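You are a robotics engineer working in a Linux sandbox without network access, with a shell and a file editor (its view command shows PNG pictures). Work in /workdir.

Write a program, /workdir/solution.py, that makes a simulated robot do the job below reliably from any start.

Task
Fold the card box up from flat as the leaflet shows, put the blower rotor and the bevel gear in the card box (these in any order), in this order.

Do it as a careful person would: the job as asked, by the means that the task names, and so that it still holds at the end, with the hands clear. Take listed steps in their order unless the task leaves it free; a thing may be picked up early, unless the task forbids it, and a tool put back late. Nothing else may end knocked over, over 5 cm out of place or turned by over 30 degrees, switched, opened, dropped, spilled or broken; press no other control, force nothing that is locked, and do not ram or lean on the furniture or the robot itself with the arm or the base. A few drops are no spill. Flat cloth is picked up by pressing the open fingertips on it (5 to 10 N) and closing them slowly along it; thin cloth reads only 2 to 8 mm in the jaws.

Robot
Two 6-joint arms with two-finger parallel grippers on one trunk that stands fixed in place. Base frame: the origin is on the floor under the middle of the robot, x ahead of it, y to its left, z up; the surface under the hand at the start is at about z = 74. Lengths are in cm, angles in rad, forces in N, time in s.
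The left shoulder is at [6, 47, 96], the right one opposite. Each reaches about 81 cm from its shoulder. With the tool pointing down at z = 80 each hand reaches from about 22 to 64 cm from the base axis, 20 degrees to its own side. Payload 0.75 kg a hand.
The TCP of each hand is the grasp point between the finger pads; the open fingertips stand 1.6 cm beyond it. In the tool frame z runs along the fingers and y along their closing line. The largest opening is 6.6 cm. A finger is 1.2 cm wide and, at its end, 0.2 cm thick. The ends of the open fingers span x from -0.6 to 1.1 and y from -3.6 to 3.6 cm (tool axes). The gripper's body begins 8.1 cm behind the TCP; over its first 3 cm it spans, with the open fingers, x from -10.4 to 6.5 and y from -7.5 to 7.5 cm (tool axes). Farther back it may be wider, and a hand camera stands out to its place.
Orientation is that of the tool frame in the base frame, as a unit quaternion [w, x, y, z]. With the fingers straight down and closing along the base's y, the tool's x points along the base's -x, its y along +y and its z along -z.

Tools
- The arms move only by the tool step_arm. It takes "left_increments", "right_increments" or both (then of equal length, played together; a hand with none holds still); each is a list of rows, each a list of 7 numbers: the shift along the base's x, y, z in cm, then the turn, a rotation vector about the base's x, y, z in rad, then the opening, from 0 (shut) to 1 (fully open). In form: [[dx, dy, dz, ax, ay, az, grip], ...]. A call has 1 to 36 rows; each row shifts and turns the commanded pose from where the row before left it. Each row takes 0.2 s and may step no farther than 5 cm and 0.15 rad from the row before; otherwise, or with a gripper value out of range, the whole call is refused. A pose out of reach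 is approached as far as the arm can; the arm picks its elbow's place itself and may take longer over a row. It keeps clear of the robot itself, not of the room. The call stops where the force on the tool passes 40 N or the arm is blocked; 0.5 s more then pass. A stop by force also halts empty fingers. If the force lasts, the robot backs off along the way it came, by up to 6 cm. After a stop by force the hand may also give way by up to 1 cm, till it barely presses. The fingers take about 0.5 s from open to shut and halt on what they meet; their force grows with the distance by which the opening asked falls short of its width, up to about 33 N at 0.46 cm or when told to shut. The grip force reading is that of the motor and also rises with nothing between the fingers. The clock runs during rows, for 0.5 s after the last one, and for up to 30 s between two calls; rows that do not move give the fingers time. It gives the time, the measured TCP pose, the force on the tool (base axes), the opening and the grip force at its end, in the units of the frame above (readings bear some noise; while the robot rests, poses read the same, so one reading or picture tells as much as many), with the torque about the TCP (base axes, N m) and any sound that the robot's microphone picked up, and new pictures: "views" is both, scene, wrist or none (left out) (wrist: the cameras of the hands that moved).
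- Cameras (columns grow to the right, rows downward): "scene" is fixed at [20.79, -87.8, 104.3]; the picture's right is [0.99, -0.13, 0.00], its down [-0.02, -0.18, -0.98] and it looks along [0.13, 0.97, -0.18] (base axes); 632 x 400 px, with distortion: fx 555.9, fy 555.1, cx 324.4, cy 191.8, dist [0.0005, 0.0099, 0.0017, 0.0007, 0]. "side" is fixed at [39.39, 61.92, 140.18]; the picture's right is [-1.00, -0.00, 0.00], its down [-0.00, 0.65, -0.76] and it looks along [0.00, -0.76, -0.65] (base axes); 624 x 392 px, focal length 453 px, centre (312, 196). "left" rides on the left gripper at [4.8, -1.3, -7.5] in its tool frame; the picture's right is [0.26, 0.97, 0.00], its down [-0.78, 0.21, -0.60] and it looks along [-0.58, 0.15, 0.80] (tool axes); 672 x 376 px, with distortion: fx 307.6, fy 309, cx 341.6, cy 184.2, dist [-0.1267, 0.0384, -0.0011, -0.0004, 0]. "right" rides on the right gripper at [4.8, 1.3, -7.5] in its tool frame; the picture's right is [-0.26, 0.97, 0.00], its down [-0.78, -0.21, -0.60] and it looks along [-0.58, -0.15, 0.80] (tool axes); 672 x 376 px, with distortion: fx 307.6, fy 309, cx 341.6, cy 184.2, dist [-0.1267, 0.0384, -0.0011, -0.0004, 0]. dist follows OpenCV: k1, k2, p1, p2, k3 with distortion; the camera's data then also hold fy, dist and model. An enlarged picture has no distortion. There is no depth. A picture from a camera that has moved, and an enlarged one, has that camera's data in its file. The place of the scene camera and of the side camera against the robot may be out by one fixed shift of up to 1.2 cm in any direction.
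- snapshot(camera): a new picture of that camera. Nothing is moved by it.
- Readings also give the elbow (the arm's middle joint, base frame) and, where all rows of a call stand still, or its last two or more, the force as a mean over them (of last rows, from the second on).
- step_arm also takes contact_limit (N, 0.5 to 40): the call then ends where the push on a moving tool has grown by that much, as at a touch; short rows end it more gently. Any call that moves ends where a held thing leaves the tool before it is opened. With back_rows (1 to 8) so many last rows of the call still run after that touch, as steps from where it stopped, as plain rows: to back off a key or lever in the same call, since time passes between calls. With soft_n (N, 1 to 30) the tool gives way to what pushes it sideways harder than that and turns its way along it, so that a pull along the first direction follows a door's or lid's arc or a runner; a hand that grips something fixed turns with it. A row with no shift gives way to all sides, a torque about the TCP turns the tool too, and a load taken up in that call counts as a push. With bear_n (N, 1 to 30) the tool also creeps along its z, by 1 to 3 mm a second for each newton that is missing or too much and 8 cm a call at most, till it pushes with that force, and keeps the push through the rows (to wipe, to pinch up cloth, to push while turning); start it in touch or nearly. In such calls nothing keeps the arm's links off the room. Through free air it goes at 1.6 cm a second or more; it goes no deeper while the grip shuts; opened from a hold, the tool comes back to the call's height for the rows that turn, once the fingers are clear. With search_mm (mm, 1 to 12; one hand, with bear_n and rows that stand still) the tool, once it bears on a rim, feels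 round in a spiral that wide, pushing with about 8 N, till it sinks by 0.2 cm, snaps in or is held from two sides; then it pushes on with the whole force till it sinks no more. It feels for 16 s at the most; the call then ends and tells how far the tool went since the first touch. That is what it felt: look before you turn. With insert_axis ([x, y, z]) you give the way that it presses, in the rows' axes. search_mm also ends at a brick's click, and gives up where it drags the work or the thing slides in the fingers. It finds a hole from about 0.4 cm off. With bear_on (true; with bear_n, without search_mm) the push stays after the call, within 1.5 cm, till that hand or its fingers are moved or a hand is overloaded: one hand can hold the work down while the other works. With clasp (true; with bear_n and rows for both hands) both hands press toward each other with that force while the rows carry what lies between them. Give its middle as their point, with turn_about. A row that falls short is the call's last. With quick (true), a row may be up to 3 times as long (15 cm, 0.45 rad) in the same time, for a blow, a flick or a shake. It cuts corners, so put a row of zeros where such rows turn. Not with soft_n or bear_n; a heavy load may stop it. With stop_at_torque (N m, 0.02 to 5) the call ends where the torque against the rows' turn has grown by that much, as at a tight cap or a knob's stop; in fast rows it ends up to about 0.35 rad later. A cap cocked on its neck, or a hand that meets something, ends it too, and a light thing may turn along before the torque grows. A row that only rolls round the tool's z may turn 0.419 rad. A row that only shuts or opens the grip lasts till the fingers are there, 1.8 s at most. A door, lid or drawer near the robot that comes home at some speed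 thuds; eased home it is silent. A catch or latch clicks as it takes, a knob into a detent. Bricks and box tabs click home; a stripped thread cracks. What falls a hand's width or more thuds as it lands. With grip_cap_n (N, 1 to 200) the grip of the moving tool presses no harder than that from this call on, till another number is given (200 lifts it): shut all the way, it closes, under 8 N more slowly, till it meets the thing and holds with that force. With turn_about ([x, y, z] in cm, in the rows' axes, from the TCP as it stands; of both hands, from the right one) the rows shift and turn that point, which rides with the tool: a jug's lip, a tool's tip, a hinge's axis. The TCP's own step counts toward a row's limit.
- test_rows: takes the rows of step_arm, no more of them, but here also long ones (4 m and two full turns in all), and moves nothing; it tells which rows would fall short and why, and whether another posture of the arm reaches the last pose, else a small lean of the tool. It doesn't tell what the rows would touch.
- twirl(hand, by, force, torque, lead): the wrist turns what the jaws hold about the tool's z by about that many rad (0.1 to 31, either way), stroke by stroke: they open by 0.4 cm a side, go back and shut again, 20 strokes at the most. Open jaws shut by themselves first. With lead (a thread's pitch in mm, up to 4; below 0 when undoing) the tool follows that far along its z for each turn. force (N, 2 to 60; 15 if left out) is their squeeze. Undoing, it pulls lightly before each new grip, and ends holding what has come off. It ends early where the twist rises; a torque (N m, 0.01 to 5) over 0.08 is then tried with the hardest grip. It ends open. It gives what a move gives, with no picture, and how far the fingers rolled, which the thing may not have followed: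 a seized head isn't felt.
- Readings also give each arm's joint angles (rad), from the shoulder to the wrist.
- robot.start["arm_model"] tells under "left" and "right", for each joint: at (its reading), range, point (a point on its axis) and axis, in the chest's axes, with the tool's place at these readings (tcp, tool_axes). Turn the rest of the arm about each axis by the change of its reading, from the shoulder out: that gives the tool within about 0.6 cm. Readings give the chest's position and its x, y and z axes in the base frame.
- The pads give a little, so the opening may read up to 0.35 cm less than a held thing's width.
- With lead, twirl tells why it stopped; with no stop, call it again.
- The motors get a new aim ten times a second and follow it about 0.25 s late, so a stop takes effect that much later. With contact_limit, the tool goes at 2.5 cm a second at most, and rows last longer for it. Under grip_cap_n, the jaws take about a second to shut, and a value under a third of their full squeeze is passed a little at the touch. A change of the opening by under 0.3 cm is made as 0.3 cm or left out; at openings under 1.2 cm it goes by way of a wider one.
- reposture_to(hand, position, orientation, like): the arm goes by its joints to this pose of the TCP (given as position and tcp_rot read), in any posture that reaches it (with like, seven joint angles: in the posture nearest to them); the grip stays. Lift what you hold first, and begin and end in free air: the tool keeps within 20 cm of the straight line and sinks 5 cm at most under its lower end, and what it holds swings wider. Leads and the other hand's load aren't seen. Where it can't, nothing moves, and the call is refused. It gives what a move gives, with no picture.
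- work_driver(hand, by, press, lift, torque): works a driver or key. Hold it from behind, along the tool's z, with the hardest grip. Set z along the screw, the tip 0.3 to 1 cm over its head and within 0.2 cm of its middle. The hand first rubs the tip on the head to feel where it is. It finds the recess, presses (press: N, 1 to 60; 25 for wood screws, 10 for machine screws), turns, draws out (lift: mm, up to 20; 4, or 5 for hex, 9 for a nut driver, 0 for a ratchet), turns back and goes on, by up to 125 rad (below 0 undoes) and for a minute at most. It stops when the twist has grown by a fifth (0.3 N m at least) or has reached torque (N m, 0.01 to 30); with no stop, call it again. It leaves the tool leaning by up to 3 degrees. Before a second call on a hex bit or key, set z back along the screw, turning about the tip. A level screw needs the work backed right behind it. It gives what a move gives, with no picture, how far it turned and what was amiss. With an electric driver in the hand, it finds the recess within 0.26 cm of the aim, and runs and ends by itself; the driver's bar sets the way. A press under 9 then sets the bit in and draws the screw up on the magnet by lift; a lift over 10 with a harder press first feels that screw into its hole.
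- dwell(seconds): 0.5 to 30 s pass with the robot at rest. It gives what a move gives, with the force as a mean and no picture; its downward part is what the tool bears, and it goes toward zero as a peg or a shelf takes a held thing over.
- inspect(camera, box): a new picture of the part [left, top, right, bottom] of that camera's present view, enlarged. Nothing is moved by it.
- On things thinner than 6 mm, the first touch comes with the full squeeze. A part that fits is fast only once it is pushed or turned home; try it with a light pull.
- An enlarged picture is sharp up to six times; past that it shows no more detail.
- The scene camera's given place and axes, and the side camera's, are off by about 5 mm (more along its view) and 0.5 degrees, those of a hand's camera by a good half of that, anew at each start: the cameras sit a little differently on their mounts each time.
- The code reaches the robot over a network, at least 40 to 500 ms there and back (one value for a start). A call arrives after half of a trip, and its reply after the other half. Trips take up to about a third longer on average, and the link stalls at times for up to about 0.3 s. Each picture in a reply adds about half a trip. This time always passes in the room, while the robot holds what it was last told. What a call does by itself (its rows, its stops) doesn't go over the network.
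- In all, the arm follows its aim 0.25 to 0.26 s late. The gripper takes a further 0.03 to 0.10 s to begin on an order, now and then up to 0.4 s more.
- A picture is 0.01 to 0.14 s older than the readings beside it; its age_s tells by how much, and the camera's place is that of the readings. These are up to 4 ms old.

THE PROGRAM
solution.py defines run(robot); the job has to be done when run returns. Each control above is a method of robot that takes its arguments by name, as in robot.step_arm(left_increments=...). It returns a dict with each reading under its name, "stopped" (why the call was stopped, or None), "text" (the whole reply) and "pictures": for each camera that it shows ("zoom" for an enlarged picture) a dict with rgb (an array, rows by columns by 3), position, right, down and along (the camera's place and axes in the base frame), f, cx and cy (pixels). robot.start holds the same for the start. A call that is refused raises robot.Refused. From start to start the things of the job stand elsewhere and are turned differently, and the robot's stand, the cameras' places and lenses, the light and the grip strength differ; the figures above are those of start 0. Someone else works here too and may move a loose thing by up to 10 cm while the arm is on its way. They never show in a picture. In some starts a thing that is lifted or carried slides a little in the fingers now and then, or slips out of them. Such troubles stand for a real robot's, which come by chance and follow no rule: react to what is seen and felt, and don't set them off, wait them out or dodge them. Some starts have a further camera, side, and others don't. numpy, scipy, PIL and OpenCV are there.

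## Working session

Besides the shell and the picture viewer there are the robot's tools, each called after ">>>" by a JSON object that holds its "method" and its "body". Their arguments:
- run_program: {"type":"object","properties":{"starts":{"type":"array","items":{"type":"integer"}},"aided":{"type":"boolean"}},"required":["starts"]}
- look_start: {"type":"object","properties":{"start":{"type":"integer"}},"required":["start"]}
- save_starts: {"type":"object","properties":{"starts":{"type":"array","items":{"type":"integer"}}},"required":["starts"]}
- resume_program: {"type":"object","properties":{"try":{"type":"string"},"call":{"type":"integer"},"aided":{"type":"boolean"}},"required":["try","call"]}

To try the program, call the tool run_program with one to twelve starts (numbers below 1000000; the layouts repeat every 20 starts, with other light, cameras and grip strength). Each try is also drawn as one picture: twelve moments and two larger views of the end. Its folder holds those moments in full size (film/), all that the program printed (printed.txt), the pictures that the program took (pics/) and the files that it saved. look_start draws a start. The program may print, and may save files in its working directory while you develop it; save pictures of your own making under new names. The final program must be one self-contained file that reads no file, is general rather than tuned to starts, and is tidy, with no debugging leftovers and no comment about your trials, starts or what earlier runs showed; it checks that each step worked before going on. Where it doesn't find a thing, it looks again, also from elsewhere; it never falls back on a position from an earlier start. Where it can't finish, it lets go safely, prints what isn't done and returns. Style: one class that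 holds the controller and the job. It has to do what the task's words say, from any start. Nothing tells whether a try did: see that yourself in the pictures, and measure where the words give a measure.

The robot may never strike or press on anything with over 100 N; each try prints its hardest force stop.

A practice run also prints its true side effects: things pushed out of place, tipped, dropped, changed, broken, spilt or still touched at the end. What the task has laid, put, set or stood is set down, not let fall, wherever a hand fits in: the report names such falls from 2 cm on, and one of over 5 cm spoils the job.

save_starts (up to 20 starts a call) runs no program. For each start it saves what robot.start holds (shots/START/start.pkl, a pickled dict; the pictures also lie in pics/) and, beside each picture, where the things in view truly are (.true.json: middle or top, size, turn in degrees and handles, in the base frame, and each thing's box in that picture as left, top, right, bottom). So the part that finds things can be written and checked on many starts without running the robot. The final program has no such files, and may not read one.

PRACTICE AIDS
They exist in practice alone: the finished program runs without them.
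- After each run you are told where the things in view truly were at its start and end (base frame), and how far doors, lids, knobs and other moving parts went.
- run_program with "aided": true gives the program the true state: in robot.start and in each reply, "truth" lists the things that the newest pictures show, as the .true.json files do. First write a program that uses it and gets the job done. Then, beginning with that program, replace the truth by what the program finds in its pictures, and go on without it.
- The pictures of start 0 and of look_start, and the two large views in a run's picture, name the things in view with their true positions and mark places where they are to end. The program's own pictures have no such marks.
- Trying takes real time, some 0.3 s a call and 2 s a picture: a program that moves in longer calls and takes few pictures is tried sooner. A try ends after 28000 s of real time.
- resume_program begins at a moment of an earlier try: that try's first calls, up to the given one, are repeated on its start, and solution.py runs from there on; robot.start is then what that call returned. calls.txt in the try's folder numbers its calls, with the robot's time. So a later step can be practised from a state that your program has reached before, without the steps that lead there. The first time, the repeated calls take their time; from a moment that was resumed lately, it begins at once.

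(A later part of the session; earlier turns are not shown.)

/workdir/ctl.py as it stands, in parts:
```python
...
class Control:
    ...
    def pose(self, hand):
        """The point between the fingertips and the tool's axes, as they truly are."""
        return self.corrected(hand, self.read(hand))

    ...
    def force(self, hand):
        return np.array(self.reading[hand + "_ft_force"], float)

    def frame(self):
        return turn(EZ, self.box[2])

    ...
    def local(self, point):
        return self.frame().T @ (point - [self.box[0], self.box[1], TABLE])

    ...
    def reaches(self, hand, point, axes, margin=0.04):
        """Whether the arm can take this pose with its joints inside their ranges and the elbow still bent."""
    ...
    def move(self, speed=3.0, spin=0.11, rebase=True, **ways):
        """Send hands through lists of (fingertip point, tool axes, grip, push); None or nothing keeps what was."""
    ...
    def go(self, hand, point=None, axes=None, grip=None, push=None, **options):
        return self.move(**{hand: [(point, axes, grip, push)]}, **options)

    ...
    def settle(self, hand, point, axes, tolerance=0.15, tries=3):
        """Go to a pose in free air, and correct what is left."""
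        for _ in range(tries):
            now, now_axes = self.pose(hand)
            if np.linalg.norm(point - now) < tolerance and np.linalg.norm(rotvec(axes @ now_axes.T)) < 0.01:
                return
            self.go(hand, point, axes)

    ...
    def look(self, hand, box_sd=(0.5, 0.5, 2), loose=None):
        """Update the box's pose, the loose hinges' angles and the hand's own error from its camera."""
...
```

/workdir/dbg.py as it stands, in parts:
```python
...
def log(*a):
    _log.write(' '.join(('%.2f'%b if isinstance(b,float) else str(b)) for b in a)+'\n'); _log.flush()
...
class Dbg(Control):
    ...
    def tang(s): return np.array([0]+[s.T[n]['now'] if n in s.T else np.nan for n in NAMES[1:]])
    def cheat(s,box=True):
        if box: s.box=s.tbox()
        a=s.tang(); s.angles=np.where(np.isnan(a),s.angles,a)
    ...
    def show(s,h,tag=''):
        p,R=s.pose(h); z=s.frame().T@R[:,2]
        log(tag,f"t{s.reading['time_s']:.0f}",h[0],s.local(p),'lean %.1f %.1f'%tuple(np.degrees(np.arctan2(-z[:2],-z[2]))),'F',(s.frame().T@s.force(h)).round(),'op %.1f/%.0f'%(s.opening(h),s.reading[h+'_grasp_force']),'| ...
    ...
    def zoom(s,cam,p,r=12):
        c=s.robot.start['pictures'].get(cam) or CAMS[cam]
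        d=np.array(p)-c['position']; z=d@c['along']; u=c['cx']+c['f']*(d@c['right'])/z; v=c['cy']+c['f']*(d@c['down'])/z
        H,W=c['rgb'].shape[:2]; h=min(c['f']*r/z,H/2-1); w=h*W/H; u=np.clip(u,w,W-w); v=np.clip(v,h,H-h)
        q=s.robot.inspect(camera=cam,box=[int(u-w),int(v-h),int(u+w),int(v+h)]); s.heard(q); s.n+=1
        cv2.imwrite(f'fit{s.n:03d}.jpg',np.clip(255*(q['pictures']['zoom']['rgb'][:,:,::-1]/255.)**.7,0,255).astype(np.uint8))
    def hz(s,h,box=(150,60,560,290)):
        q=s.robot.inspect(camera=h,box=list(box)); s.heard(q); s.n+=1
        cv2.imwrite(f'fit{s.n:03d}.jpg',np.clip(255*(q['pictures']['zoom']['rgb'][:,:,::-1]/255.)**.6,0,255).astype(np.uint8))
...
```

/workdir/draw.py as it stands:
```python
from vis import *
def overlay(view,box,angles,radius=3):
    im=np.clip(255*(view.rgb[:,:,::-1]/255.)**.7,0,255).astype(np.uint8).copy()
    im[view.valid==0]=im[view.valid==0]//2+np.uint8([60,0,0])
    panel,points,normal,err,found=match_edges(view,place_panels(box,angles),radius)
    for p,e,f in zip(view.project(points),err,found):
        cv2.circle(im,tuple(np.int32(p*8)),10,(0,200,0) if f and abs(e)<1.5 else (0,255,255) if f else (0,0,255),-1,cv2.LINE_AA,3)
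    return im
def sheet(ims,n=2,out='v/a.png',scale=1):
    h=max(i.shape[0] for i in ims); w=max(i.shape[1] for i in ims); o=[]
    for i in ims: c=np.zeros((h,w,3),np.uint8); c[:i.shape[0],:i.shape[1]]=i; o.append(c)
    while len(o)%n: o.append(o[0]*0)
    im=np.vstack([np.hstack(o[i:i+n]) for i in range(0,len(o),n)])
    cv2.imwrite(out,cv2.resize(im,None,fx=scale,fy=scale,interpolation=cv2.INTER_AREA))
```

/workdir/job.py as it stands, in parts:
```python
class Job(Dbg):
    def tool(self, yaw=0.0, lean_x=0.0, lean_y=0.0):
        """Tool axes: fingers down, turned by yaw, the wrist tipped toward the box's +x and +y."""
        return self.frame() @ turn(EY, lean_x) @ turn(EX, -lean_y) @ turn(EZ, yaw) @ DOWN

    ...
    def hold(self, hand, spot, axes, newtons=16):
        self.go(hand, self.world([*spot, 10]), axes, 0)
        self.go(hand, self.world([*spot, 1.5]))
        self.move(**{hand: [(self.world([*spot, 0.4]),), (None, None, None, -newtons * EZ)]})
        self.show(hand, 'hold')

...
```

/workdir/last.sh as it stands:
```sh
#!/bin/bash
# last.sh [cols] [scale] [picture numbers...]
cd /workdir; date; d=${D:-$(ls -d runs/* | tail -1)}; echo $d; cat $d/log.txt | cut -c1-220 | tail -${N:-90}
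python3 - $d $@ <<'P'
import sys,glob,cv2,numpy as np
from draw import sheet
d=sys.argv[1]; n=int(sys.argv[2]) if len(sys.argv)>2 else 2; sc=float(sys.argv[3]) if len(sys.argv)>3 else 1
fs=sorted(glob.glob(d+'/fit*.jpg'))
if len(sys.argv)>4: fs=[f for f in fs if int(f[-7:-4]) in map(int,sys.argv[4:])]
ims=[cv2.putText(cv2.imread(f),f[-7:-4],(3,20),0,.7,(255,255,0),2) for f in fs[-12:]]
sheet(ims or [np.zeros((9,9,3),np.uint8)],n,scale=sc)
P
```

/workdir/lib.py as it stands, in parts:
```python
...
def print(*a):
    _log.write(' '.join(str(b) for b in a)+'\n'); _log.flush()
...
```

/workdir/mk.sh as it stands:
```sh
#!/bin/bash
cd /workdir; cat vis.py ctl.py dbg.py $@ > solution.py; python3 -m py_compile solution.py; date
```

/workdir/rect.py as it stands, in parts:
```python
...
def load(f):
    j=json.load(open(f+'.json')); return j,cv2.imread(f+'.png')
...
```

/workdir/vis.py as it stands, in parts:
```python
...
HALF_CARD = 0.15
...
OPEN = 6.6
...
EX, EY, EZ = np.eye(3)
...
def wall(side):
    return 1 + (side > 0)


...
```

```bash
cd /workdir; ls start0/pics shots/6 shots/6/pics runs | head -80; cat lay.py; cat e4.py; cat e13.py; python3 - <<'P'
import json,glob
t=json.load(open(glob.glob('shots/6/pics/*scene.true.json')[0]))
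print(json.dumps(t)[:6000])
P
```

```text
runs:
002_start10
003_start10
004_start6
005_start6
006_start6
007_start6
008_start6
009_start7
010_start17
011_start17
012_start10
013_start10
014_start17
015_start17
016_start17
017_start7
018_start10
019_start6
020_start10
021_start10
022_start6
023_start6
024_start6
025_start6
026_start10
027_start10
027_start3
028_start10
029_start10
030_start10
031_start10
032_start10

shots/6:
pics
start.pkl

shots/6/pics:
000_left.json
000_left.png
000_left.true.json
000_right.json
000_right.png
000_right.true.json
000_scene.json
000_scene.png
000_scene.true.json
000_side.json
000_side.png
000_side.true.json

start0/pics:
000_left.json
000_left.png
000_right.json
000_right.png
000_scene.json
000_scene.png
000_side.json
000_side.png
import json,glob,numpy as np,cv2,math
def things(i):
    T={}
    for f in sorted(glob.glob(f'shots/{i}/pics/*.true.json')):
        for t in json.load(open(f))['things']: T.setdefault(t['name'],t)
    return T
def rect(t):
    a=math.radians(t['yaw']); R=np.array([[math.cos(a),-math.sin(a)],[math.sin(a),math.cos(a)]])
    s=np.array(t['size'][:2])/2
    return np.array([[1,1],[1,-1],[-1,-1],[-1,1]])*s@R.T+t['centre'][:2]
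Q=[(24.2,6.4),(16.5,6.4),(16.5,12.7),(10.5,13.05)]
OUT=Q+[(-u,v) for u,v in Q[::-1]]; OUT=np.array(OUT+[(u,-v) for u,v in OUT[::-1]])
def blank(x,y,yaw):
    a=math.radians(yaw); R=np.array([[math.cos(a),-math.sin(a)],[math.sin(a),math.cos(a)]]); return OUT@R.T+[x,y]
S=3
def px(P): return np.int32(np.c_[(60-P[:,1])*S,(75-P[:,0])*S])
if __name__=='__main__':
  ims=[]
  for i in range(20):
    T=things(i); im=np.full((70*S,112*S,3),255,np.uint8); ob=np.zeros(im.shape[:2],np.uint8)
    b=T['card box']; cv2.fillPoly(im,[px(blank(*b['centre'][:2],b['yaw']))],(100,160,210))
    for n,t in T.items():
        if 'size' in t and 'centre' in t and 'card box' not in n and 'leaflet' not in n:
            cv2.polylines(im,[px(rect(t))],True,(0,0,0)); cv2.fillPoly(ob,[px(rect(t))],1)
    cv2.line(im,(0,(75-17)*S),(999,(75-17)*S),(0,0,255)); cv2.line(im,(60*S,0),(60*S,999),(200,200,200))
    for r in(59,69): cv2.circle(im,(107*S,69*S),r*S,(0,180,0))
    cv2.circle(im,(13*S,69*S),59*S,(255,0,0))
    ob=cv2.dilate(ob,np.ones((5,5)))
    res=[]
    for x,yaw in((33,-90),(36,-90),(39,-90),(36,-110),(36,-70)):
        for y in range(35,-10,-1):
            m=np.zeros_like(ob); cv2.fillPoly(m,[px(blank(x,y,yaw))],1)
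            if (m&ob).any(): break
        res.append(y+1)
    print(i,b['centre'][:2],b['yaw'],'tray',T.get('order tray',T['bevel gear'])['centre'][:2],'order tray' in T,res,[n for n in T if 'card box' not in n and n not in('order tray','bevel gear','blower rotor','folded teal t-shirt')])
    cv2.putText(im,str(i),(3,14),0,.5,(0,0,0)); cv2.rectangle(im,(0,0),im.shape[1::-1],(0,0,0),1); ims.append(im)
  cv2.imwrite('v/a.png',np.vstack([np.hstack(ims[i:i+4]) for i in range(0,20,4)]))
def run(robot):
    x=X(robot); x.box(); W,D=x.W,x.D; h='left'
    Rr=rv(D([1,0,0])*rad(25))@rv([0,0,rad(-8)])@DOWN
    Rl=rv(D([1,0,0])*-rad(22))@rv([0,0,rad(-8)])@DOWN
    O=-Rl[:,1]*3.3
    x.path(right=[(W([-9.8,-4,8]),Rr,0)],left=[(W([-9.8,18.5,8])+O,Rl,1)])
    x.fine('right',W([-9.8,-4,1.5]))
    x.press('right',16,.4); x.box(); x.show('right')
    x.fine('left',W([-9.6,18,1.2])+O); x.show('left')
    x.press('left',4,.2); x.show('left')
    z0=x.L(x.tip('left')-O)[2]; print('z0',z0)
    x.snap('left'); x.snap('side')
    for i in range(6):
        x.go('left',x.ctip('left')+D([0,-.5,0])); x.show('left')
    x.zoom('side',W([-9.8,15,1]),8)
    x.box()
    c=x.L(x.ctip('left')-O); r0=c[1]-10.5
    def at(a,r): return W([c[0],10.5+r*math.cos(rad(a)),z0+r*math.sin(rad(a))])+O
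    for a in range(0,50,6):
        x.go('left',at(a,r0)); x.show('left',a)
    x.zoom('side',W([-9.8,15,1]),8)
    x.go('left',at(45,8.5),v=1); x.show('left','rel')
    x.go('left',at(5,8.5),v=1); x.show('left','rel')
    if x.T['left front ear']['now']<8: return
    x.go('left',at(2,5),v=1); x.show('left','under')
    for top in (60,90,120,150):
        x.path(left=[(at(a,4.6),None,None) for a in range(20,top+1,10)],v=1); x.show('left',top)
        x.path(left=[(at(a,4.6),None,None) for a in range(top,9,-10)],v=1); x.show('left','rel')
    r=robot.dwell(seconds=10); x.tr(r); x.show('left','10s')
    x.zoom('side',W([-9.8,15,1]),8)
def run_(robot):
    self=x=Job(robot); x.cheat(); hand='left'; W=x.world
    for s,cap,N,lean,arc in ((1,7,20,2.8,(1.5,4,8,12)),(1,5,20,2.8,(1.5,4,8,12)),(1,7,26,2.8,(6,12)),(1,10,26,2.8,(1.5,4,8,12)),(1,7,14,2.8,(1.5,4,8,12)),(1,7,22,2.8,(1.5,4,8,13,19,25,31))):
        log('==',s,cap,N,lean,arc)
        out,hinge,length=s*EX,np.array([6.65*s,0,.15]),6.25
        axis = self.frame() @ np.cross(out, EZ)
        axes = turn(axis, -lean) @ self.tool(90)
        spot = hinge + out * (length + 0.2 - OPEN / 2)
        self.go(hand, self.world(spot + 2.5 * EZ), axes, 1)
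        self.look(hand, (0.7, 0.7, 2))
        self.settle(hand, self.world(spot + 0.6 * EZ), axes, 0.1)
        self.move(**{hand: [(self.world(spot), axes), (None, None, None, -N * EZ)]})
        self.show(hand, 'down')
        point, axes = self.target(hand)
        opening = OPEN
        for step in range(4):
            opening -= 0.35
            self.go(hand, point, axes, opening / OPEN, grip_cap_n=cap, rebase=False)
            self.show(hand, step)
            if self.opening(hand) > opening + 0.12:
                break
            axes = turn(axis, 0.3) @ axes
        pivot, grip = self.world(hinge), (self.opening(hand) - 0.6) / OPEN
        x.move(rebase=False,left=[(pivot + turn(axis, a) @ (point - pivot), turn(axis, a) @ axes, grip) for a in arc]); x.show(hand,'up')
        x.reading=robot.dwell(seconds=1.5); x.heard(x.reading); x.show(hand,'wait')
        self.move(**{hand: [(None, None, 1, np.zeros(3)), (None, None, 1), (self.target(hand)[0] + 2 * EZ , None, 1)]}, grip_cap_n=200); x.cheat()
{"time_s": 0.0, "things": [{"name": "card box", "centre": [42.0, 9.5, 74.1], "size": [21.6, 13.3, 0.3], "yaw": -93.0, "tilt": 0, "foot_top_z": [74.0, 74.3], "box": [346, 171, 428, 228]}, {"name": "blower rotor", "centre": [34.2, -25.7, 75.7], "size": [4.4, 4.4, 2.6], "yaw": -148.0, "tilt": 0, "foot_top_z": [74.4, 77.0], "box": [336, 296, 372, 335]}, {"name": "card box inside", "top": [42.4, 9.5, 74.3], "size": [17.2, 10.6], "yaw": -93.0}, {"name": "bevel gear", "centre": [38.4, -32.5, 75.6], "size": [4.1, 4.1, 2.4], "yaw": -148.0, "tilt": 0, "foot_top_z": [74.4, 76.8], "box": [375, 341, 415, 378]}, {"name": "card box front wall", "centre": [32.2, 10.1, 74.1], "moves": "turns", "axis": [0.06, 1.0, 0.0], "pivot": [35.3, 9.9, 74.1], "now": 0.0, "shut_open": [90.0, 0.0], "box":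 [308, 171, 346, 226]}, {"name": "card box right inner wall", "centre": [40.8, -11.4, 74.1], "handles": [[40.7, -13.7, 74.1]], "moves": "turns", "axis": [-1.0, 0.06, 0.0], "pivot": [41.0, -8.3, 74.1], "now": 0.0, "shut_open": [90.0, 0.0], "box": [348, 249, 435, 276]}, {"name": "order tray", "centre": [36.3, -29.1, 74.6], "size": [9.0, 18.0, 1.2], "yaw": -148.0, "tilt": 0, "foot_top_z": [74.0, 75.2], "box": [302, 288, 454, 403]}, {"name": "card box right front ear", "centre": [31.5, -3.4, 74.1], "handles": [[31.8, -5.9, 74.1]], "moves": "turns", "axis": [-1.0, 0.06, 0.0], "pivot": [31.5, -0.4, 74.1], "now": 0.0, "shut_open": [90.0, 0.0], "box": [310, 223, 345, 246]}, {"name": "card box right wall top", "centre": [41.0, -7.9, 74.1], "moves": "turns", "axis": [-1.0, 0.06, 0.0], "pivot": [41.0, -7.6, 74.1], "now": 0.0, "shut_open": [90.0, 0.0], "box": [348, 246, 431, 250]}, {"name": "card box right outer wall", "centre": [41.2, -4.5, 74.1], "moves": "turns", "axis": [-1.0, 0.06, 0.0], "pivot": [41.4, -1.3, 74.1], "now": 0.0, "shut_open": [90.0, 0.0], "box": [346, 226, 434, 249]}, {"name": "card box back wall", "centre": [51.8, 9.0, 74.1], "moves": "turns", "axis": [-0.06, -1.0, 0.0], "pivot": [48.6, 9.1, 74.1], "now": 0.0, "shut_open": [90.0, 0.0], "box": [414, 173, 465, 229]}, {"name": "card box left front ear", "centre": [33.1, 23.5, 74.1], "handles": [[33.6, 25.9, 74.1]], "moves": "turns", "axis": [1.0, -0.06, 0.0], "pivot": [32.7, 20.5, 74.1], "now": 0.0, "shut_open": [90.0, 0.0], "box": [317, 159, 346, 171]}, {"name": "card box left outer wall", "centre": [42.8, 23.5, 74.1], "moves": "turns", "axis": [1.0, -0.06, 0.0], "pivot": [42.6, 20.3, 74.1], "now": 0.0, "shut_open": [90.0, 0.0], "box": [346, 159, 414, 173]}, {"name": "card box right back ear", "centre": [50.9, -4.5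, 74.1], "handles": [[50.3, -6.9, 74.1]], "moves": "turns", "axis": [-1.0, 0.06, 0.0], "pivot": [51.2, -1.5, 74.1], "now": 0.0, "shut_open": [90.0, 0.0], "box": [429, 227, 467, 250]}, {"name": "card box left wall top", "centre": [43.0, 27.0, 74.1], "moves": "turns", "axis": [1.0, -0.06, 0.0], "pivot": [42.9, 26.6, 74.1], "now": 0.0, "shut_open": [90.0, 0.0], "box": [348, 157, 409, 160]}, {"name": "card box left back ear", "centre": [52.4, 22.4, 74.1], "handles": [[52.1, 24.9, 74.1]], "moves": "turns", "axis": [1.0, -0.06, 0.0], "pivot": [52.4, 19.4, 74.1], "now": 0.0, "shut_open": [90.0, 0.0], "box": [413, 161, 444, 174]}]}
```

View /workdir/start0/pics/000_side.png

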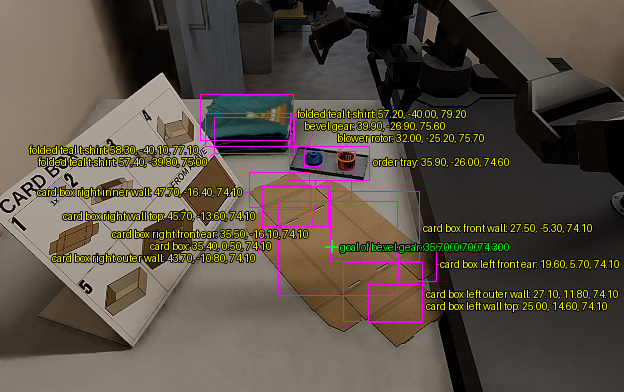

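```bash
cd /workdir; cat > e15.py <<'E'
def run_(robot):
    x=Job(robot); x.cheat(); h='left'; W=x.world
    x.go(h,W([6,8,12]),x.tool(90,0,20))
    s=1; out=s*EX; length=6.25; hinge=np.array([6.65*s,-1.0,HALF_CARD])
    x.hold('right',(-1.5*s,-6.5),x.tool(-90,0,-32),20)
    for lean,push,down,angs in ((20,7,6,(2,5,9,12)),(20,4,6,(2,5,9,12)),(12,7,6,(2,5,9,12)),(20,10,6,(2,5,9,12)),(20,7,6,(2,5,9,14,20,26,32,38,44,50,56,62))):
        log('==',lean,push,down)
        axes=x.tool(90,lean*s,20); o=x.frame()@out; y=axes[:,1]; y=y*np.sign(y@o)
        low=0.5*abs(axes[2,0])
        def P(r,z): return W(hinge+out*r+(z-HALF_CARD+low)*EZ)-y*OPEN/2
        log(x.reaches(h,P(7,0),axes))
        x.go(h,P(length+.5,3),axes,1); x.look(h,(.7,.7,2))
        o=x.frame()@out
        x.settle(h,P(length+.45,.6),axes)
        x.move(rebase=False,left=[(P(length+.45,0),axes),(None,None,None,-down*EZ)])
        log('  tip',x.local(x.pose(h)[0]+y*OPEN/2)-low*EZ); x.show(h,'down')
        x.move(rebase=False,left=[(P(length,0),None,None,-down*EZ-(push+3)*o),(None,)])
        log('  tip',x.local(x.pose(h)[0]+y*OPEN/2)-low*EZ); x.show(h,'edge')
        arc=[(P(length*math.cos(a),length*math.sin(a)),None,None,-push*(o*math.cos(a)+EZ*math.sin(a))) for a in np.radians([0,*angs])]
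        x.move(rebase=False,left=arc); log('  tip',x.local(x.pose(h)[0]+y*OPEN/2)-low*EZ); x.show(h,'up'); x.hz(h)
        if angs[-1]>20: break
        x.move(left=[(None,None,None,np.zeros(3)),(P(length+1,2.5),)]); x.show(h,'rel')
    x.zoom('scene',W([0,0,3]),14)
    for a in range(75,181,15):
        c,sn=math.cos(math.radians(a)),math.sin(math.radians(a)); r=5.0
        x.go(h,P(r*c+.15*sn,HALF_CARD+r*sn-.15*c),None,None,np.zeros(3),rebase=False,speed=1); log('  tip',x.local(x.pose(h)[0]+y*OPEN/2)-low*EZ); x.show(h,a)
    x.zoom('scene',W([0,0,3]),14)
    x.move(speed=1.5,left=[(P(5*math.cos(a),5*math.sin(a)),) for a in np.radians([160,140,120,100,80,60])]+[(P(3,9),)]); x.show(h,'rel')
    x.zoom('scene',W([0,0,3]),14)
E
./mk.sh job.py e15.py
```

```text
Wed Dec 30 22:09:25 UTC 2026
```

>>> {"method": "run_program", "body": {"starts": [10], "aided": true}}

```text
start 10: the program ran to its end; ended at 79 s after 63 calls; force stops 0; side effects: om box is still touched; picture: runs/033_start10/film.png
truly, at the start (base frame, cm): card box middle [35.0, 14.2, 74.1], turned -90.0 degrees; blower rotor middle [31.6, -16.5, 75.7], turned -112.0 degrees; card box inside top [35.4, 14.2, 74.3], turned -90.0 degrees; bevel gear middle [39.0, -19.6, 75.6], turned -112.0 degrees; card box left back ear middle [44.8, 27.6, 74.1], turned to 0.0 degrees (shut 90.0, open 0.0); card box left outer wall middle [35.1, 28.2, 74.1], turned to 0.0 degrees (shut 90.0, open 0.0); card box left wall top middle [35.1, 31.7, 74.1], turned to 0.0 degrees (shut 90.0, open 0.0); card box back wall middle [44.9, 14.2, 74.1], turned to 0.0 degrees (shut 90.0, open 0.0); card box left inner wall middle [35.1, 35.1, 74.1], turned to 0.0 degrees (shut 90.0, open 0.0);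 card box right inner wall middle [35.0, -6.7, 74.1], turned to 0.0 degrees (shut 90.0, open 0.0); order tray middle [35.3, -18.0, 74.6], turned -112.0 degrees; card box right wall top middle [35.0, -3.3, 74.1], turned to 0.0 degrees (shut 90.0, open 0.0); card box right outer wall middle [35.0, 0.2, 74.1], turned to 0.0 degrees (shut 90.0, open 0.0); card box left front ear middle [25.4, 27.7, 74.1], turned to 0.0 degrees (shut 90.0, open 0.0); card box right front ear middle [25.3, 0.7, 74.1], turned to 0.0 degrees (shut 90.0, open 0.0); card box right back ear middle [44.7, 0.7, 74.1], turned to 0.0 degrees (shut 90.0, open 0.0)
truly, at the end (base frame, cm): card box middle [31.6, 14.0, 74.1], turned -77.0 degrees; blower rotor middle [31.6, -16.5, 75.7], turned -112.0 degrees; card box inside top [32.0, 14.1, 74.3], turned -77.0 degrees; bevel gear middle [39.0, -19.6, 75.6], turned -112.0 degrees; card box right outer wall middle [34.8, 0.4, 74.2], turned to 0.0 degrees (shut 90.0, open 0.0); card box right wall top middle [35.6, -3.0, 74.2], turned to -0.0 degrees (shut 90.0, open 0.0); card box right front ear middle [25.3, -1.3, 74.2], turned to 0.0 degrees (shut 90.0, open 0.0); card box back wall middle [41.2, 16.3, 74.1], turned to -0.0 degrees (shut 90.0, open 0.0); card box front wall middle [22.1, 11.8, 74.2], turned to 0.0 degrees (shut 90.0, open 0.0); card box right back ear middle [44.1, 3.1, 74.2], turned to 0.0 degrees (shut 90.0, open 0.0); card box right inner wall middle [36.4, -6.3, 74.2], turned to -0.0 degrees (shut 90.0, open 0.0); card box left back ear middle [38.0, 29.4, 74.2], turned to 0.0 degrees (shut 90.0, open 0.0); card box left outer wall middle [28.4, 27.7, 74.2], turned to 0.1 degrees (shut 90.0, open 0.0); card box left wall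 top middle [27.6, 31.0, 74.2], turned to -0.0 degrees (shut 90.0, open 0.0); card box left front ear middle [19.1, 24.9, 74.2], turned to 0.0 degrees (shut 90.0, open 0.0); order tray middle [35.3, -18.0, 74.6], turned -112.0 degrees
truly, parts that move: card box left back ear turns from 90 (shut) to 0 (open) degrees: 0 at the start, 0 to 0 on the way, 0 at the end; card box left outer wall turns from 90 (shut) to 0 (open) degrees: 0 at the start, 0 to 0.1 on the way, 0.1 at the end; card box left wall top turns from 90 (shut) to 0 (open) degrees: 0 at the start, 0 to 0 on the way, -0 at the end; card box back wall turns from 90 (shut) to 0 (open) degrees: 0 at the start, 0 to 7.4 on the way, -0 at the end; card box left inner wall turns from 90 (shut) to 0 (open) degrees: 0 at the start, 0 to 0 on the way, 0 at the end; card box right inner wall turns from 90 (shut) to 0 (open) degrees: 0 at the start, 0 to 0 on the way, -0 at the end; card box right wall top turns from 90 (shut) to 0 (open) degrees: 0 at the start, 0 to 0 on the way, -0 at the end; card box right outer wall turns from 90 (shut) to 0 (open) degrees: 0 at the start, 0 to 0 on the way, 0 at the end
```

```bash
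cd /workdir; ./last.sh 3 .7 2 4 6 8 10 11 12 13
```

```text
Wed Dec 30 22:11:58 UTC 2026
runs/033_start10
hold t11 r [-1.48 -6.73  0.5 ] lean 0.3 -33.3 F [ 6. 12. 20.] op 0.0/25 |  box[35.  14.1  0. ] t0
== 20 7 6
True
 look1 l 0.70 76 box [34.85 14.38 -0.58] d [ 0.08 -0.09  0.23] w [-1.8  0.1  3.3] 
  tip [13.34 -1.03  0.08]
down t17 l [10.24 -1.06  1.37] lean 19.6 21.1 F [-8.  5.  9.] op 6.5/0 |  box[35. 14.  0.] t0
  tip [12.5  -0.76  0.18]
edge t19 l [ 9.4  -0.79  1.47] lean 20.9 20.4 F [18. -4.  1.] op 6.6/0 |  box[34.5 13.9  1. ] t0
  tip [12.02 -0.51  1.03]
up t21 l [ 8.92 -0.54  2.32] lean 22.3 20.9 F [15. -3. -5.] op 6.6/0 | B7 box[34.  13.8  3. ] t0
rel t22 l [10.83 -1.03  4.03] lean 19.9 21.6 F [-8.  5.  1.] op 6.6/0 |  box[34.  13.8  3. ] t0
== 20 4 6
True
 look3 l 0.93 88 box [34.1  14.28  1.84] d [ 0.21 -0.07  0.24] w [-1.7  0.   2.6] 
  tip [13.44 -0.98  0.07]
down t28 l [10.34 -0.85  1.36] lean 20.6 20.5 F [-0.  0. 12.] op 6.5/0 |  box[34.  13.8  3. ] t0
  tip [12.7  -0.68  0.15]
edge t30 l [ 9.6  -0.55  1.44] lean 21.3 20.0 F [17. -4.  1.] op 6.6/0 |  box[33.9 13.9  4. ] t0
  tip [12.43 -0.4   1.01]
up t32 l [ 9.33 -0.27  2.3 ] lean 22.0 19.9 F [12. -3. -5.] op 6.6/0 | B7 box[33.6 13.9  5. ] t0
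rel t33 l [10.63 -0.56  3.76] lean 21.2 20.3 F [-7.  4.  0.] op 6.6/0 |  box[33.6 13.9  5. ] t0
== 12 7 6
True
 look5 l 0.95 73 box [33.71 14.37  3.22] d [ 0.28 -0.09  0.22] w [-1.7 -0.1  2.2] 
  tip [13.44 -0.97  0.04]
down t39 l [10.22 -0.89  0.89] lean 12.2 20.3 F [ 1. -1. 13.] op 6.5/0 |  box[33.6 13.9  5. ] t0
  tip [12.75 -0.84  0.14]
edge t40 l [ 9.52 -0.77  0.99] lean 13.4 19.8 F [19. -4.  3.] op 6.6/0 |  box[33.6 13.9  5. ] t0
  tip [12.24 -0.37  0.92]
up t42 l [ 9.02 -0.29  1.77] lean 14.4 19.5 F [16. -2. -3.] op 6.6/0 | B7 box[33.1 13.9  7. ] t0
rel t44 l [10.58 -0.94  3.2 ] lean 13.1 20.4 F [-4.  3. -0.] op 6.6/0 |  box[33.  13.9  7. ] t0
== 20 10 6
True
 look7 l 0.92 80 box [33.26 14.46  5.07] d [ 0.37 -0.11  0.26] w [-1.8 -0.   1.8] 
  tip [13.39 -0.92  0.14]
down t49 l [10.29 -0.82  1.43] lean 20.6 20.5 F [-4.  3. 11.] op 6.5/0 |  box[33.  13.9  7. ] t0
  tip [12.53 -0.6   0.22]
edge t50 l [ 9.43 -0.5   1.51] lean 21.9 19.5 F [21. -2.  1.] op 6.6/0 |  box[32.7 13.9  8. ] t0
  tip [12.03 -0.18  1.05]
up t52 l [ 8.93 -0.08  2.34] lean 23.6 19.7 F [18. -0. -5.] op 6.6/0 | B7 box[32.3 13.9 10. ] t0
rel t54 l [ 9.62 -0.59  3.4 ] lean 22.9 20.0 F [-4.  2.  0.] op 6.6/0 |  box[32.2 13.9 10. ] t0
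== 20 7 6
True
 look9 l 0.77 79 box [32.3  14.71  7.57] d [ 0.54 -0.15  0.24] w [-1.8 -0.4  1.3] 
  tip [13.27 -0.76  0.1 ]
down t59 l [10.17 -0.63  1.39] lean 21.0 20.0 F [-8.  9. 15.] op 6.5/0 |  box[32.2 13.9 10. ] t0
  tip [13.01 -0.7   0.2 ]
edge t60 l [ 9.91 -0.57  1.49] lean 21.5 19.7 F [18. -3.  3.] op 6.6/0 |  box[32.2 13.9 10. ] t0
  tip [ 8.04 -0.83  4.5 ]
up t64 l [ 4.94 -0.7   5.79] lean 23.1 18.2 F [ 6. -4. -2.] op 6.6/0 |  box[31.6 14.  13. ] t0
  tip [ 7.99 -1.06  4.82]
75 t66 l [ 4.89 -0.92  6.11] lean 21.1 20.3 F [ 6. -5. -3.] op 6.6/0 |  box[31.6 14.  13. ] t0
  tip [ 6.57 -1.13  5.01]
90 t67 l [ 3.48 -0.99  6.3 ] lean 21.2 20.3 F [ 4. -4. -2.] op 6.6/0 |  box[31.6 14.  13. ] t0
  tip [ 5.28 -1.07  4.93]
105 t68 l [ 2.18 -0.93  6.22] lean 21.0 20.3 F [ 6. -4. -3.] op 6.6/0 |  box[31.6 14.  13. ] t0
  tip [ 4.1  -1.14  4.45]
120 t70 l [ 1.   -1.01  5.74] lean 21.0 20.3 F [ 5. -4. -3.] op 6.6/0 |  box[31.6 14.  13. ] t0
  tip [ 3.13 -1.11  3.73]
135 t71 l [ 0.03 -0.98  5.01] lean 21.0 20.5 F [ 5. -4. -2.] op 6.6/0 |  box[31.6 14.  13. ] t0
  tip [ 2.21 -1.03  2.71]
150 t72 l [-0.89 -0.9   4.  ] lean 21.2 20.2 F [ 1. -1.  2.] op 6.6/0 |  box[31.6 14.  13. ] t0
  tip [ 1.72 -1.03  1.45]
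165 t73 l [-1.37 -0.89  2.74] lean 21.2 20.2 F [ 2. -2.  2.] op 6.6/0 |  box[31.6 14.  13. ] t0
  tip [ 1.56 -1.05  0.46]
180 t74 l [-1.53 -0.92  1.75] lean 21.1 20.4 F [1. 2. 8.] op 6.6/0 |  box[31.6 14.  13. ] t0
rel t79 l [ 6.42 -0.89 10.08] lean 21.4 20.4 F [-1.  1. -4.] op 6.6/0 |  box[31.6 14.  13. ] t0
```

View /workdir/v/a.png

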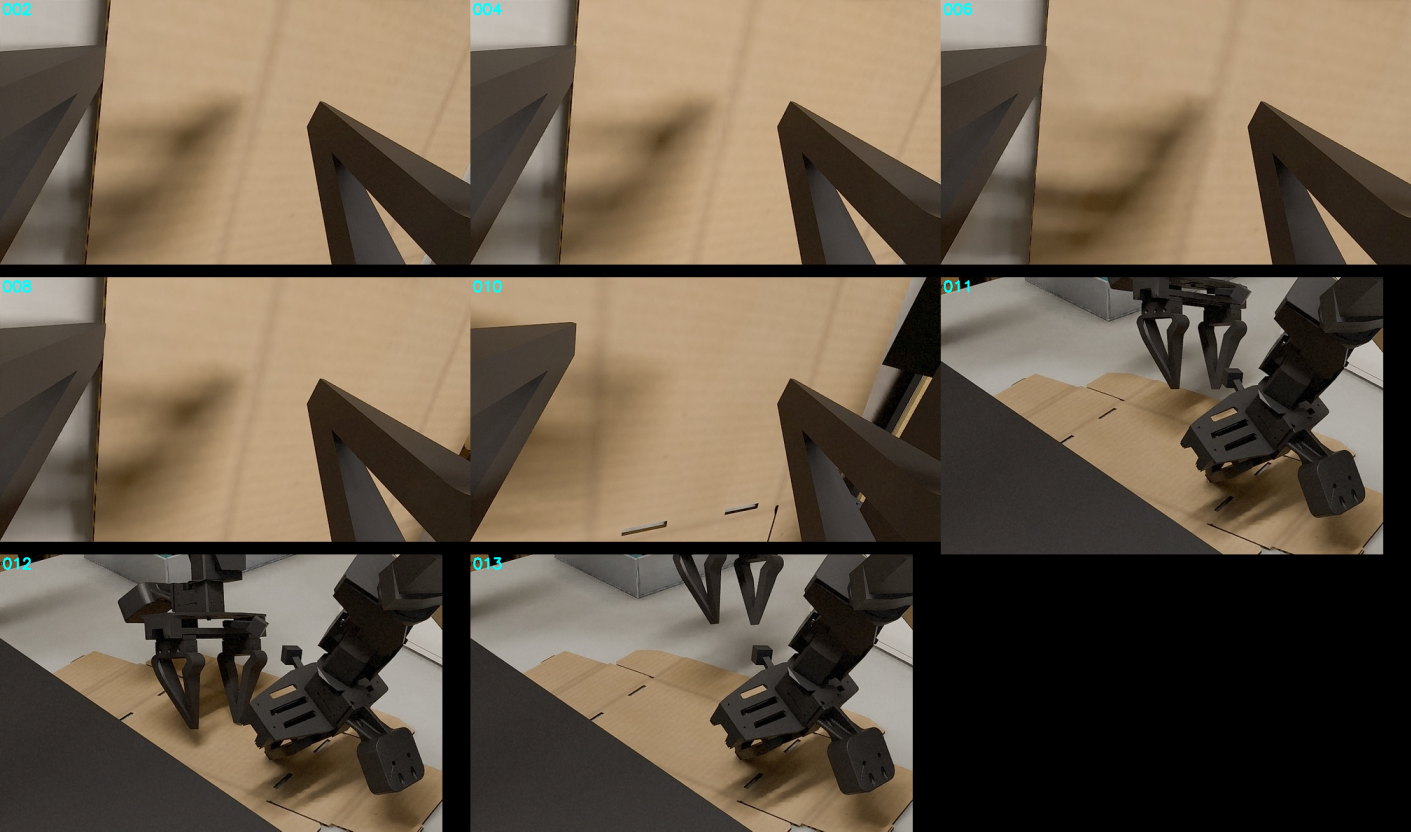

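```bash
cd /workdir; cat > e15.py <<'E'
def run_(robot):
    x=Job(robot); x.cheat(); h='left'; W=x.world
    x.go(h,W([6,8,12]),x.tool(90,0,20))
    s=1; out=s*EX; length=6.25; hinge=np.array([6.65*s,-1.0,HALF_CARD])
    x.hold('right',(-1.5*s,-6.5),x.tool(-90,0,-32),22)
    for lean,push,down in ((12,6,12),(5,9,14),(20,12,14)):
        log('==',lean,push,down)
        axes=x.tool(90,lean*s,20); o=x.frame()@out; y=axes[:,1]; y=y*np.sign(y@o)
        low=0.5*abs(axes[2,0])
        def P(r,z): return W(hinge+out*r+(z-HALF_CARD+low)*EZ)-y*OPEN/2
        def S(tag): log('  tip',x.local(x.pose(h)[0]+y*OPEN/2)-low*EZ,'hold',x.local(x.pose('right')[0]),x.force('right').round()); x.show(h,tag)
        x.go(h,P(length+.5,3),axes,1); x.look(h,(.7,.7,2))
        o=x.frame()@out
        x.settle(h,P(length+.45,.6),axes)
        x.move(rebase=False,left=[(P(length+.45,0),axes),(None,None,None,-down*EZ)]); S('down')
        x.move(rebase=False,left=[(P(length,0),None,None,-down*EZ-(push+down*.5)*o),(None,)],right=[(None,None,None,-22*EZ+push*o)]); S('edge')
        x.go(h,None,None,None,-push*o,rebase=False); S('unload')
        for angs in ((2,5,9,14),(20,26,32),(38,44,50,56,62)):
            arc=[(P(length*math.cos(a),length*math.sin(a)),None,None,-push*(o*math.cos(a)+EZ*math.sin(a))) for a in np.radians(angs)]
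            x.move(rebase=False,left=arc); S(angs[-1]); x.hz(h)
            if x.tang()[wall(s)]<angs[-1]-12: break
        else: break
        x.move(left=[(None,None,None,np.zeros(3)),(P(length+1,4),)],right=[(None,None,None,-22*EZ)],rebase=False); S('rel')
    else: return
    x.zoom('scene',W([0,0,3]),14)
    for a in range(75,181,15):
        c,sn=math.cos(math.radians(a)),math.sin(math.radians(a)); r=5.0
        x.move(left=[(P(r*c+.15*sn,HALF_CARD+r*sn-.15*c),None,None,np.zeros(3))],right=[(None,None,None,-22*EZ)],rebase=False,speed=1); S(a)
    x.zoom('scene',W([0,0,3]),14)
    x.move(speed=1.5,left=[(P(5*math.cos(a),5*math.sin(a)),) for a in np.radians([160,140,120,100,80,60])]+[(P(3,9),)]); x.show(h,'rel')
    x.zoom('scene',W([0,0,3]),14)
E
./mk.sh job.py e15.py
```

```text
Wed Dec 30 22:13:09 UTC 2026
```

>>> {"method": "run_program", "body": {"starts": [10], "aided": true}}

```text
start 10: the program ran to its end; ended at 48 s after 36 calls; force stops 1, the hardest at 42 N; side effects: om box is still touched; picture: runs/034_start10/film.png
truly, at the start (base frame, cm): card box middle [35.0, 14.2, 74.1], turned -90.0 degrees; blower rotor middle [31.6, -16.5, 75.7], turned -112.0 degrees; card box inside top [35.4, 14.2, 74.3], turned -90.0 degrees; bevel gear middle [39.0, -19.6, 75.6], turned -112.0 degrees; card box left back ear middle [44.8, 27.6, 74.1], turned to 0.0 degrees (shut 90.0, open 0.0); card box left outer wall middle [35.1, 28.2, 74.1], turned to 0.0 degrees (shut 90.0, open 0.0); card box left wall top middle [35.1, 31.7, 74.1], turned to 0.0 degrees (shut 90.0, open 0.0); card box back wall middle [44.9, 14.2, 74.1], turned to 0.0 degrees (shut 90.0, open 0.0); card box left inner wall middle [35.1, 35.1, 74.1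], turned to 0.0 degrees (shut 90.0, open 0.0); card box right inner wall middle [35.0, -6.7, 74.1], turned to 0.0 degrees (shut 90.0, open 0.0); order tray middle [35.3, -18.0, 74.6], turned -112.0 degrees; card box right wall top middle [35.0, -3.3, 74.1], turned to 0.0 degrees (shut 90.0, open 0.0); card box right outer wall middle [35.0, 0.2, 74.1], turned to 0.0 degrees (shut 90.0, open 0.0); card box left front ear middle [25.4, 27.7, 74.1], turned to 0.0 degrees (shut 90.0, open 0.0); card box right front ear middle [25.3, 0.7, 74.1], turned to 0.0 degrees (shut 90.0, open 0.0); card box right back ear middle [44.7, 0.7, 74.1], turned to 0.0 degrees (shut 90.0, open 0.0)
truly, at the end (base frame, cm): card box middle [31.0, 14.7, 74.1], turned -77.0 degrees; blower rotor middle [31.6, -16.5, 75.7], turned -112.0 degrees; card box inside top [31.4, 14.8, 74.3], turned -77.0 degrees; bevel gear middle [39.0, -19.6, 75.6], turned -112.0 degrees; card box right outer wall middle [34.2, 1.1, 74.2], turned to 0.0 degrees (shut 90.0, open 0.0); card box right front ear middle [24.7, -0.6, 74.2], turned to 0.1 degrees (shut 90.0, open 0.0); card box right wall top middle [35.0, -2.3, 74.2], turned to -0.0 degrees (shut 90.0, open 0.0); card box front wall middle [21.4, 12.5, 74.2], turned to 0.1 degrees (shut 90.0, open 0.0); card box back wall middle [40.5, 17.0, 74.2], turned to 0.0 degrees (shut 90.0, open 0.0); card box right back ear middle [43.5, 3.8, 74.2], turned to 0.1 degrees (shut 90.0, open 0.0); card box right inner wall middle [35.8, -5.6, 74.2], turned to -0.0 degrees (shut 90.0, open 0.0); card box left back ear middle [37.3, 30.1, 74.2], turned to 0.3 degrees (shut 90.0, open 0.0); card box left outer wall middle [27.8, 28.4, 74.1], turned to 0.0 degrees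 (shut 90.0, open 0.0); card box left front ear middle [18.5, 25.6, 74.2], turned to 0.1 degrees (shut 90.0, open 0.0); box leaflet middle [68.8, 3.9, 87.3], turned -97.0 degrees; card box left wall top middle [27.0, 31.8, 74.2], turned to -0.0 degrees (shut 90.0, open 0.0)
truly, parts that move: card box left back ear turns from 90 (shut) to 0 (open) degrees: 0 at the start, 0 to 0.3 on the way, 0.3 at the end; card box left outer wall turns from 90 (shut) to 0 (open) degrees: 0 at the start, 0 to 0.2 on the way, 0 at the end; card box left wall top turns from 90 (shut) to 0 (open) degrees: 0 at the start, 0 to 0 on the way, -0 at the end; card box back wall turns from 90 (shut) to 0 (open) degrees: 0 at the start, 0 to 10.8 on the way, 0 at the end; card box left inner wall turns from 90 (shut) to 0 (open) degrees: 0 at the start, 0 to 0 on the way, -0 at the end; card box right inner wall turns from 90 (shut) to 0 (open) degrees: 0 at the start, 0 to 0 on the way, -0 at the end; card box right wall top turns from 90 (shut) to 0 (open) degrees: 0 at the start, 0 to 0 on the way, -0 at the end; card box right outer wall turns from 90 (shut) to 0 (open) degrees: 0 at the start, 0 to 0.1 on the way, 0 at the end
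```

```bash
cd /workdir; ./last.sh 3 .7
```

```text
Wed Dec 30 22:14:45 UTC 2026
runs/034_start10
hold t11 r [-1.68 -6.96  0.48] lean 1.0 -33.2 F [ 7. 12. 21.] op 0.0/25 |  box[34.8 13.8  0. ] t0
== 12 6 12
 look1 l 0.84 93 box [34.72 14.22 -0.76] d [ 0.15 -0.01  0.17] w [-1.7  0.1  2.9] 
  tip [13.5  -0.98 -0.05] hold [-1.32 -7.12  0.46] [ 6. 10. 21.]
down t18 l [10.27 -1.02  0.8 ] lean 11.2 20.1 F [-6.  4. 16.] op 6.5/0 |  box[34.8 13.7  0. ] t0
  tip [12.69 -0.53  0.02] hold [-1.41 -7.14  0.51] [-14.  -8.  31.]
edge t19 l [ 9.47 -0.57  0.87] lean 12.2 19.0 F [22. -5.  3.] op 6.6/0 |  box[34.6 13.7  1. ] t0
  tip [12.57 -0.39  0.17] hold [-1.44 -7.13  0.5 ] [-14.  -8.  33.]
unload t20 l [ 9.35 -0.43  1.03] lean 13.4 20.3 F [10.  1. -4.] op 6.6/0 | B1 box[34.4 13.7  2. ] t0
  tip [12.48 -0.4   1.23] hold [-1.44 -7.12  0.5 ] [-13.  -9.  32.]
14 t22 l [ 9.25 -0.44  2.08] lean 13.3 20.4 F [14. -3. -6.] op 6.6/0 | B11 box[34.4 13.7  2. ] t0
  tip [ 9.63 -1.56  2.69] hold [-1.44 -7.09  0.5 ] [-12.  -8.  30.]
32 t24 l [ 6.4  -1.6   3.55] lean 15.5 19.5 F [ 6. -5. -4.] op 6.6/0 |  box[34.3 13.8  3. ] t0
  tip [14.2  -0.81  4.17] hold [-1.43 -7.06  0.47] [-1. -0. 32.]
rel t26 l [10.97 -0.86  5.02] lean 11.4 20.8 F [-7.  4.  1.] op 6.6/0 |  box[34.3 13.8  3. ] t0
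== 5 9 14
 look4 l 1.00 47 box [34.39 14.26  1.13] d [ 0.2  -0.02  0.15] w [-1.8  0.1  2.4] 
  tip [13.55 -0.89 -0.08] hold [-1.32 -7.06  0.47] [-1.  0. 31.]
down t31 l [10.26 -0.78  0.37] lean 5.1 19.4 F [-1. -1. 14.] op 6.6/0 |  box[34.3 13.8  3. ] t0
  tip [12.6  -0.95 -0.  ] hold [-1.16 -7.07  0.51] [-16.  -8.  31.]
edge t32 l [ 9.31 -0.84  0.45] lean 6.8 18.4 F [18. -0. 13.] op 6.6/0 | B0 box[34.  13.9  6. ] t0
  tip [10.71 -1.33  0.49] hold [-1.05 -7.05  0.51] [-15.  -7.  29.]
unload t34 l [ 7.42 -1.22  0.95] lean 10.3 19.2 F [4. 2. 6.] op 6.6/0 |  box[33.8 14.   8. ] t0
  tip [ 9.17 -1.72  0.58] hold [-0.93 -7.06  0.52] [-14.  -5.  29.]
14 t35 l [ 5.89 -1.61  1.03] lean 12.0 18.2 F [ 6. -3. -3.] op 6.6/0 |  box[33.9 14.   7. ] t0
  tip [12.76 -0.79  3.73] hold [-0.69 -6.92  0.5 ] [-7. -7. 30.]
rel t37 l [ 9.47 -0.68  4.19] lean 8.5 19.8 F [-1.  1. -3.] op 6.6/0 |  box[34.2 14.1  7. ] t0
== 20 12 14
 look6 l 0.92 76 box [34.32 14.62  5.11] d [ 0.22 -0.08  0.15] w [-1.9  0.2  1.6] 
  tip [13.35 -0.97 -0.09] hold [-1.08 -7.22  0.48] [-5. -4. 30.]
down t42 l [10.25 -0.76  1.2 ] lean 20.5 19.0 F [-2. -0. 22.] op 6.4/0 |  box[34.2 14.1  7. ] t0
  tip [12.71 -0.76  0.07] hold [-1.07 -7.37  0.54] [-20.  -7.  29.]
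edge t44 l [ 9.61 -0.55  1.36] lean 21.9 18.2 F [28. -3.  8.] op 6.6/0 |  box[34.1 14.   8. ] t0
  # ['stopped in row 2 (right hand): the force on the tool passed its limit at 42 N (the readings are from after the stop); the commanded pose is now the measured one']
  tip [12.03 -0.75  0.1 ] hold [-0.47 -7.5   0.57] [2. 2. 3.]
unload t45 l [ 8.93 -0.53  1.39] lean 22.9 18.1 F [-7.  5.  5.] op 6.5/0 |  box[33.  13.8 16. ] t0
  tip [13.68 -0.32  0.44] hold [-0.48 -7.48  0.59] [3. 3. 1.]
14 t46 l [10.58 -0.1   1.73] lean 21.9 17.2 F [ 8. -5. -4.] op 6.6/0 |  box[33.  13.8 16. ] t0
  tip [18.93  0.87  3.43] hold [-3.88 -5.8   0.49] [-1. -4.  6.]
rel t48 l [15.83  1.08  4.72] lean 16.9 19.9 F [-2.  1. -3.] op 6.6/0 |  box[31.  14.7 13. ] t0
```

```bash
cd /workdir; python3 - <<'P'
import cv2,numpy as np,glob
ims=[cv2.imread(f'runs/034_start10/fit{n:03d}.jpg')[0:220,40:330] for n in (2,)]+[cv2.imread(f'runs/033_start10/fit{n:03d}.jpg')[0:220,40:330] for n in (2,4,6,8)]
ims=[cv2.resize(i[10:170,40:190],None,fx=2,fy=2,interpolation=cv2.INTER_CUBIC) for i in ims]
cv2.imwrite('v/a.png',np.hstack(ims))
P
cat runs/034_start10/calls.txt | cut -c1-150 | sed -n 1,16p
```

```text
1 3.9 s step_arm
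2 7.6 s step_arm
3 9.0 s step_arm
4 10.8 s step_arm
5 12.6 s step_arm
6 12.8 s snapshot
7 14.1 s step_arm
8 15.1 s step_arm
9 16.1 s step_arm
10 17.5 s step_arm
11 19.1 s step_arm
12 20.5 s step_arm
13 22.1 s step_arm
14 22.3 s inspect
15 23.9 s step_arm
16 24.1 s inspect
```

View /workdir/v/a.png

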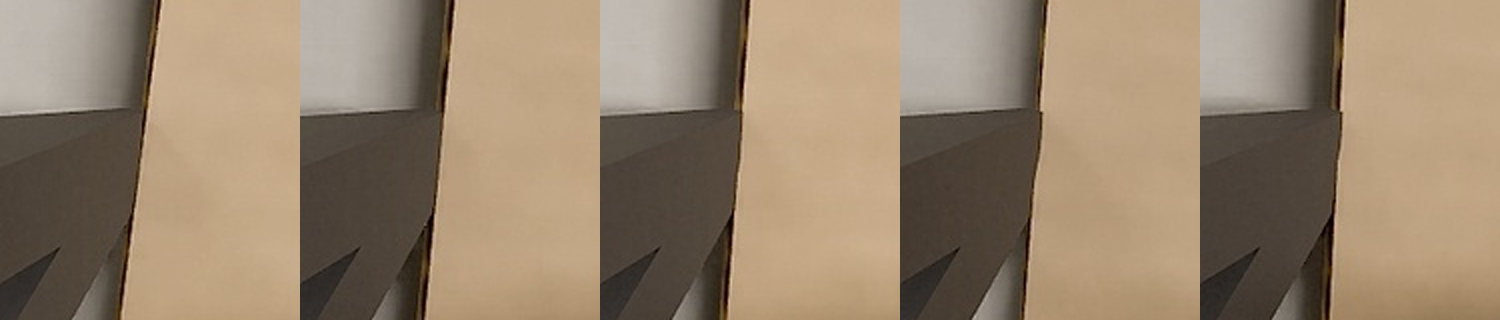

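```bash
cd /workdir; for d in runs/0*; do n=$(grep -c . $d/printed.txt 2>/dev/null); grep -l "144" $d/printed.txt 2>/dev/null; done; grep -n "144" runs/*/printed.txt | cut -c1-200 | head
```

```text
(no output)
```

```bash
cd /workdir; grep -l "10s" runs/*/printed.txt runs/*/log.txt; f=$(grep -l "10s" runs/*/printed.txt | head -1); cut -c1-170 $f | tail -42
```

```text
runs/017_start7/log.txt
```

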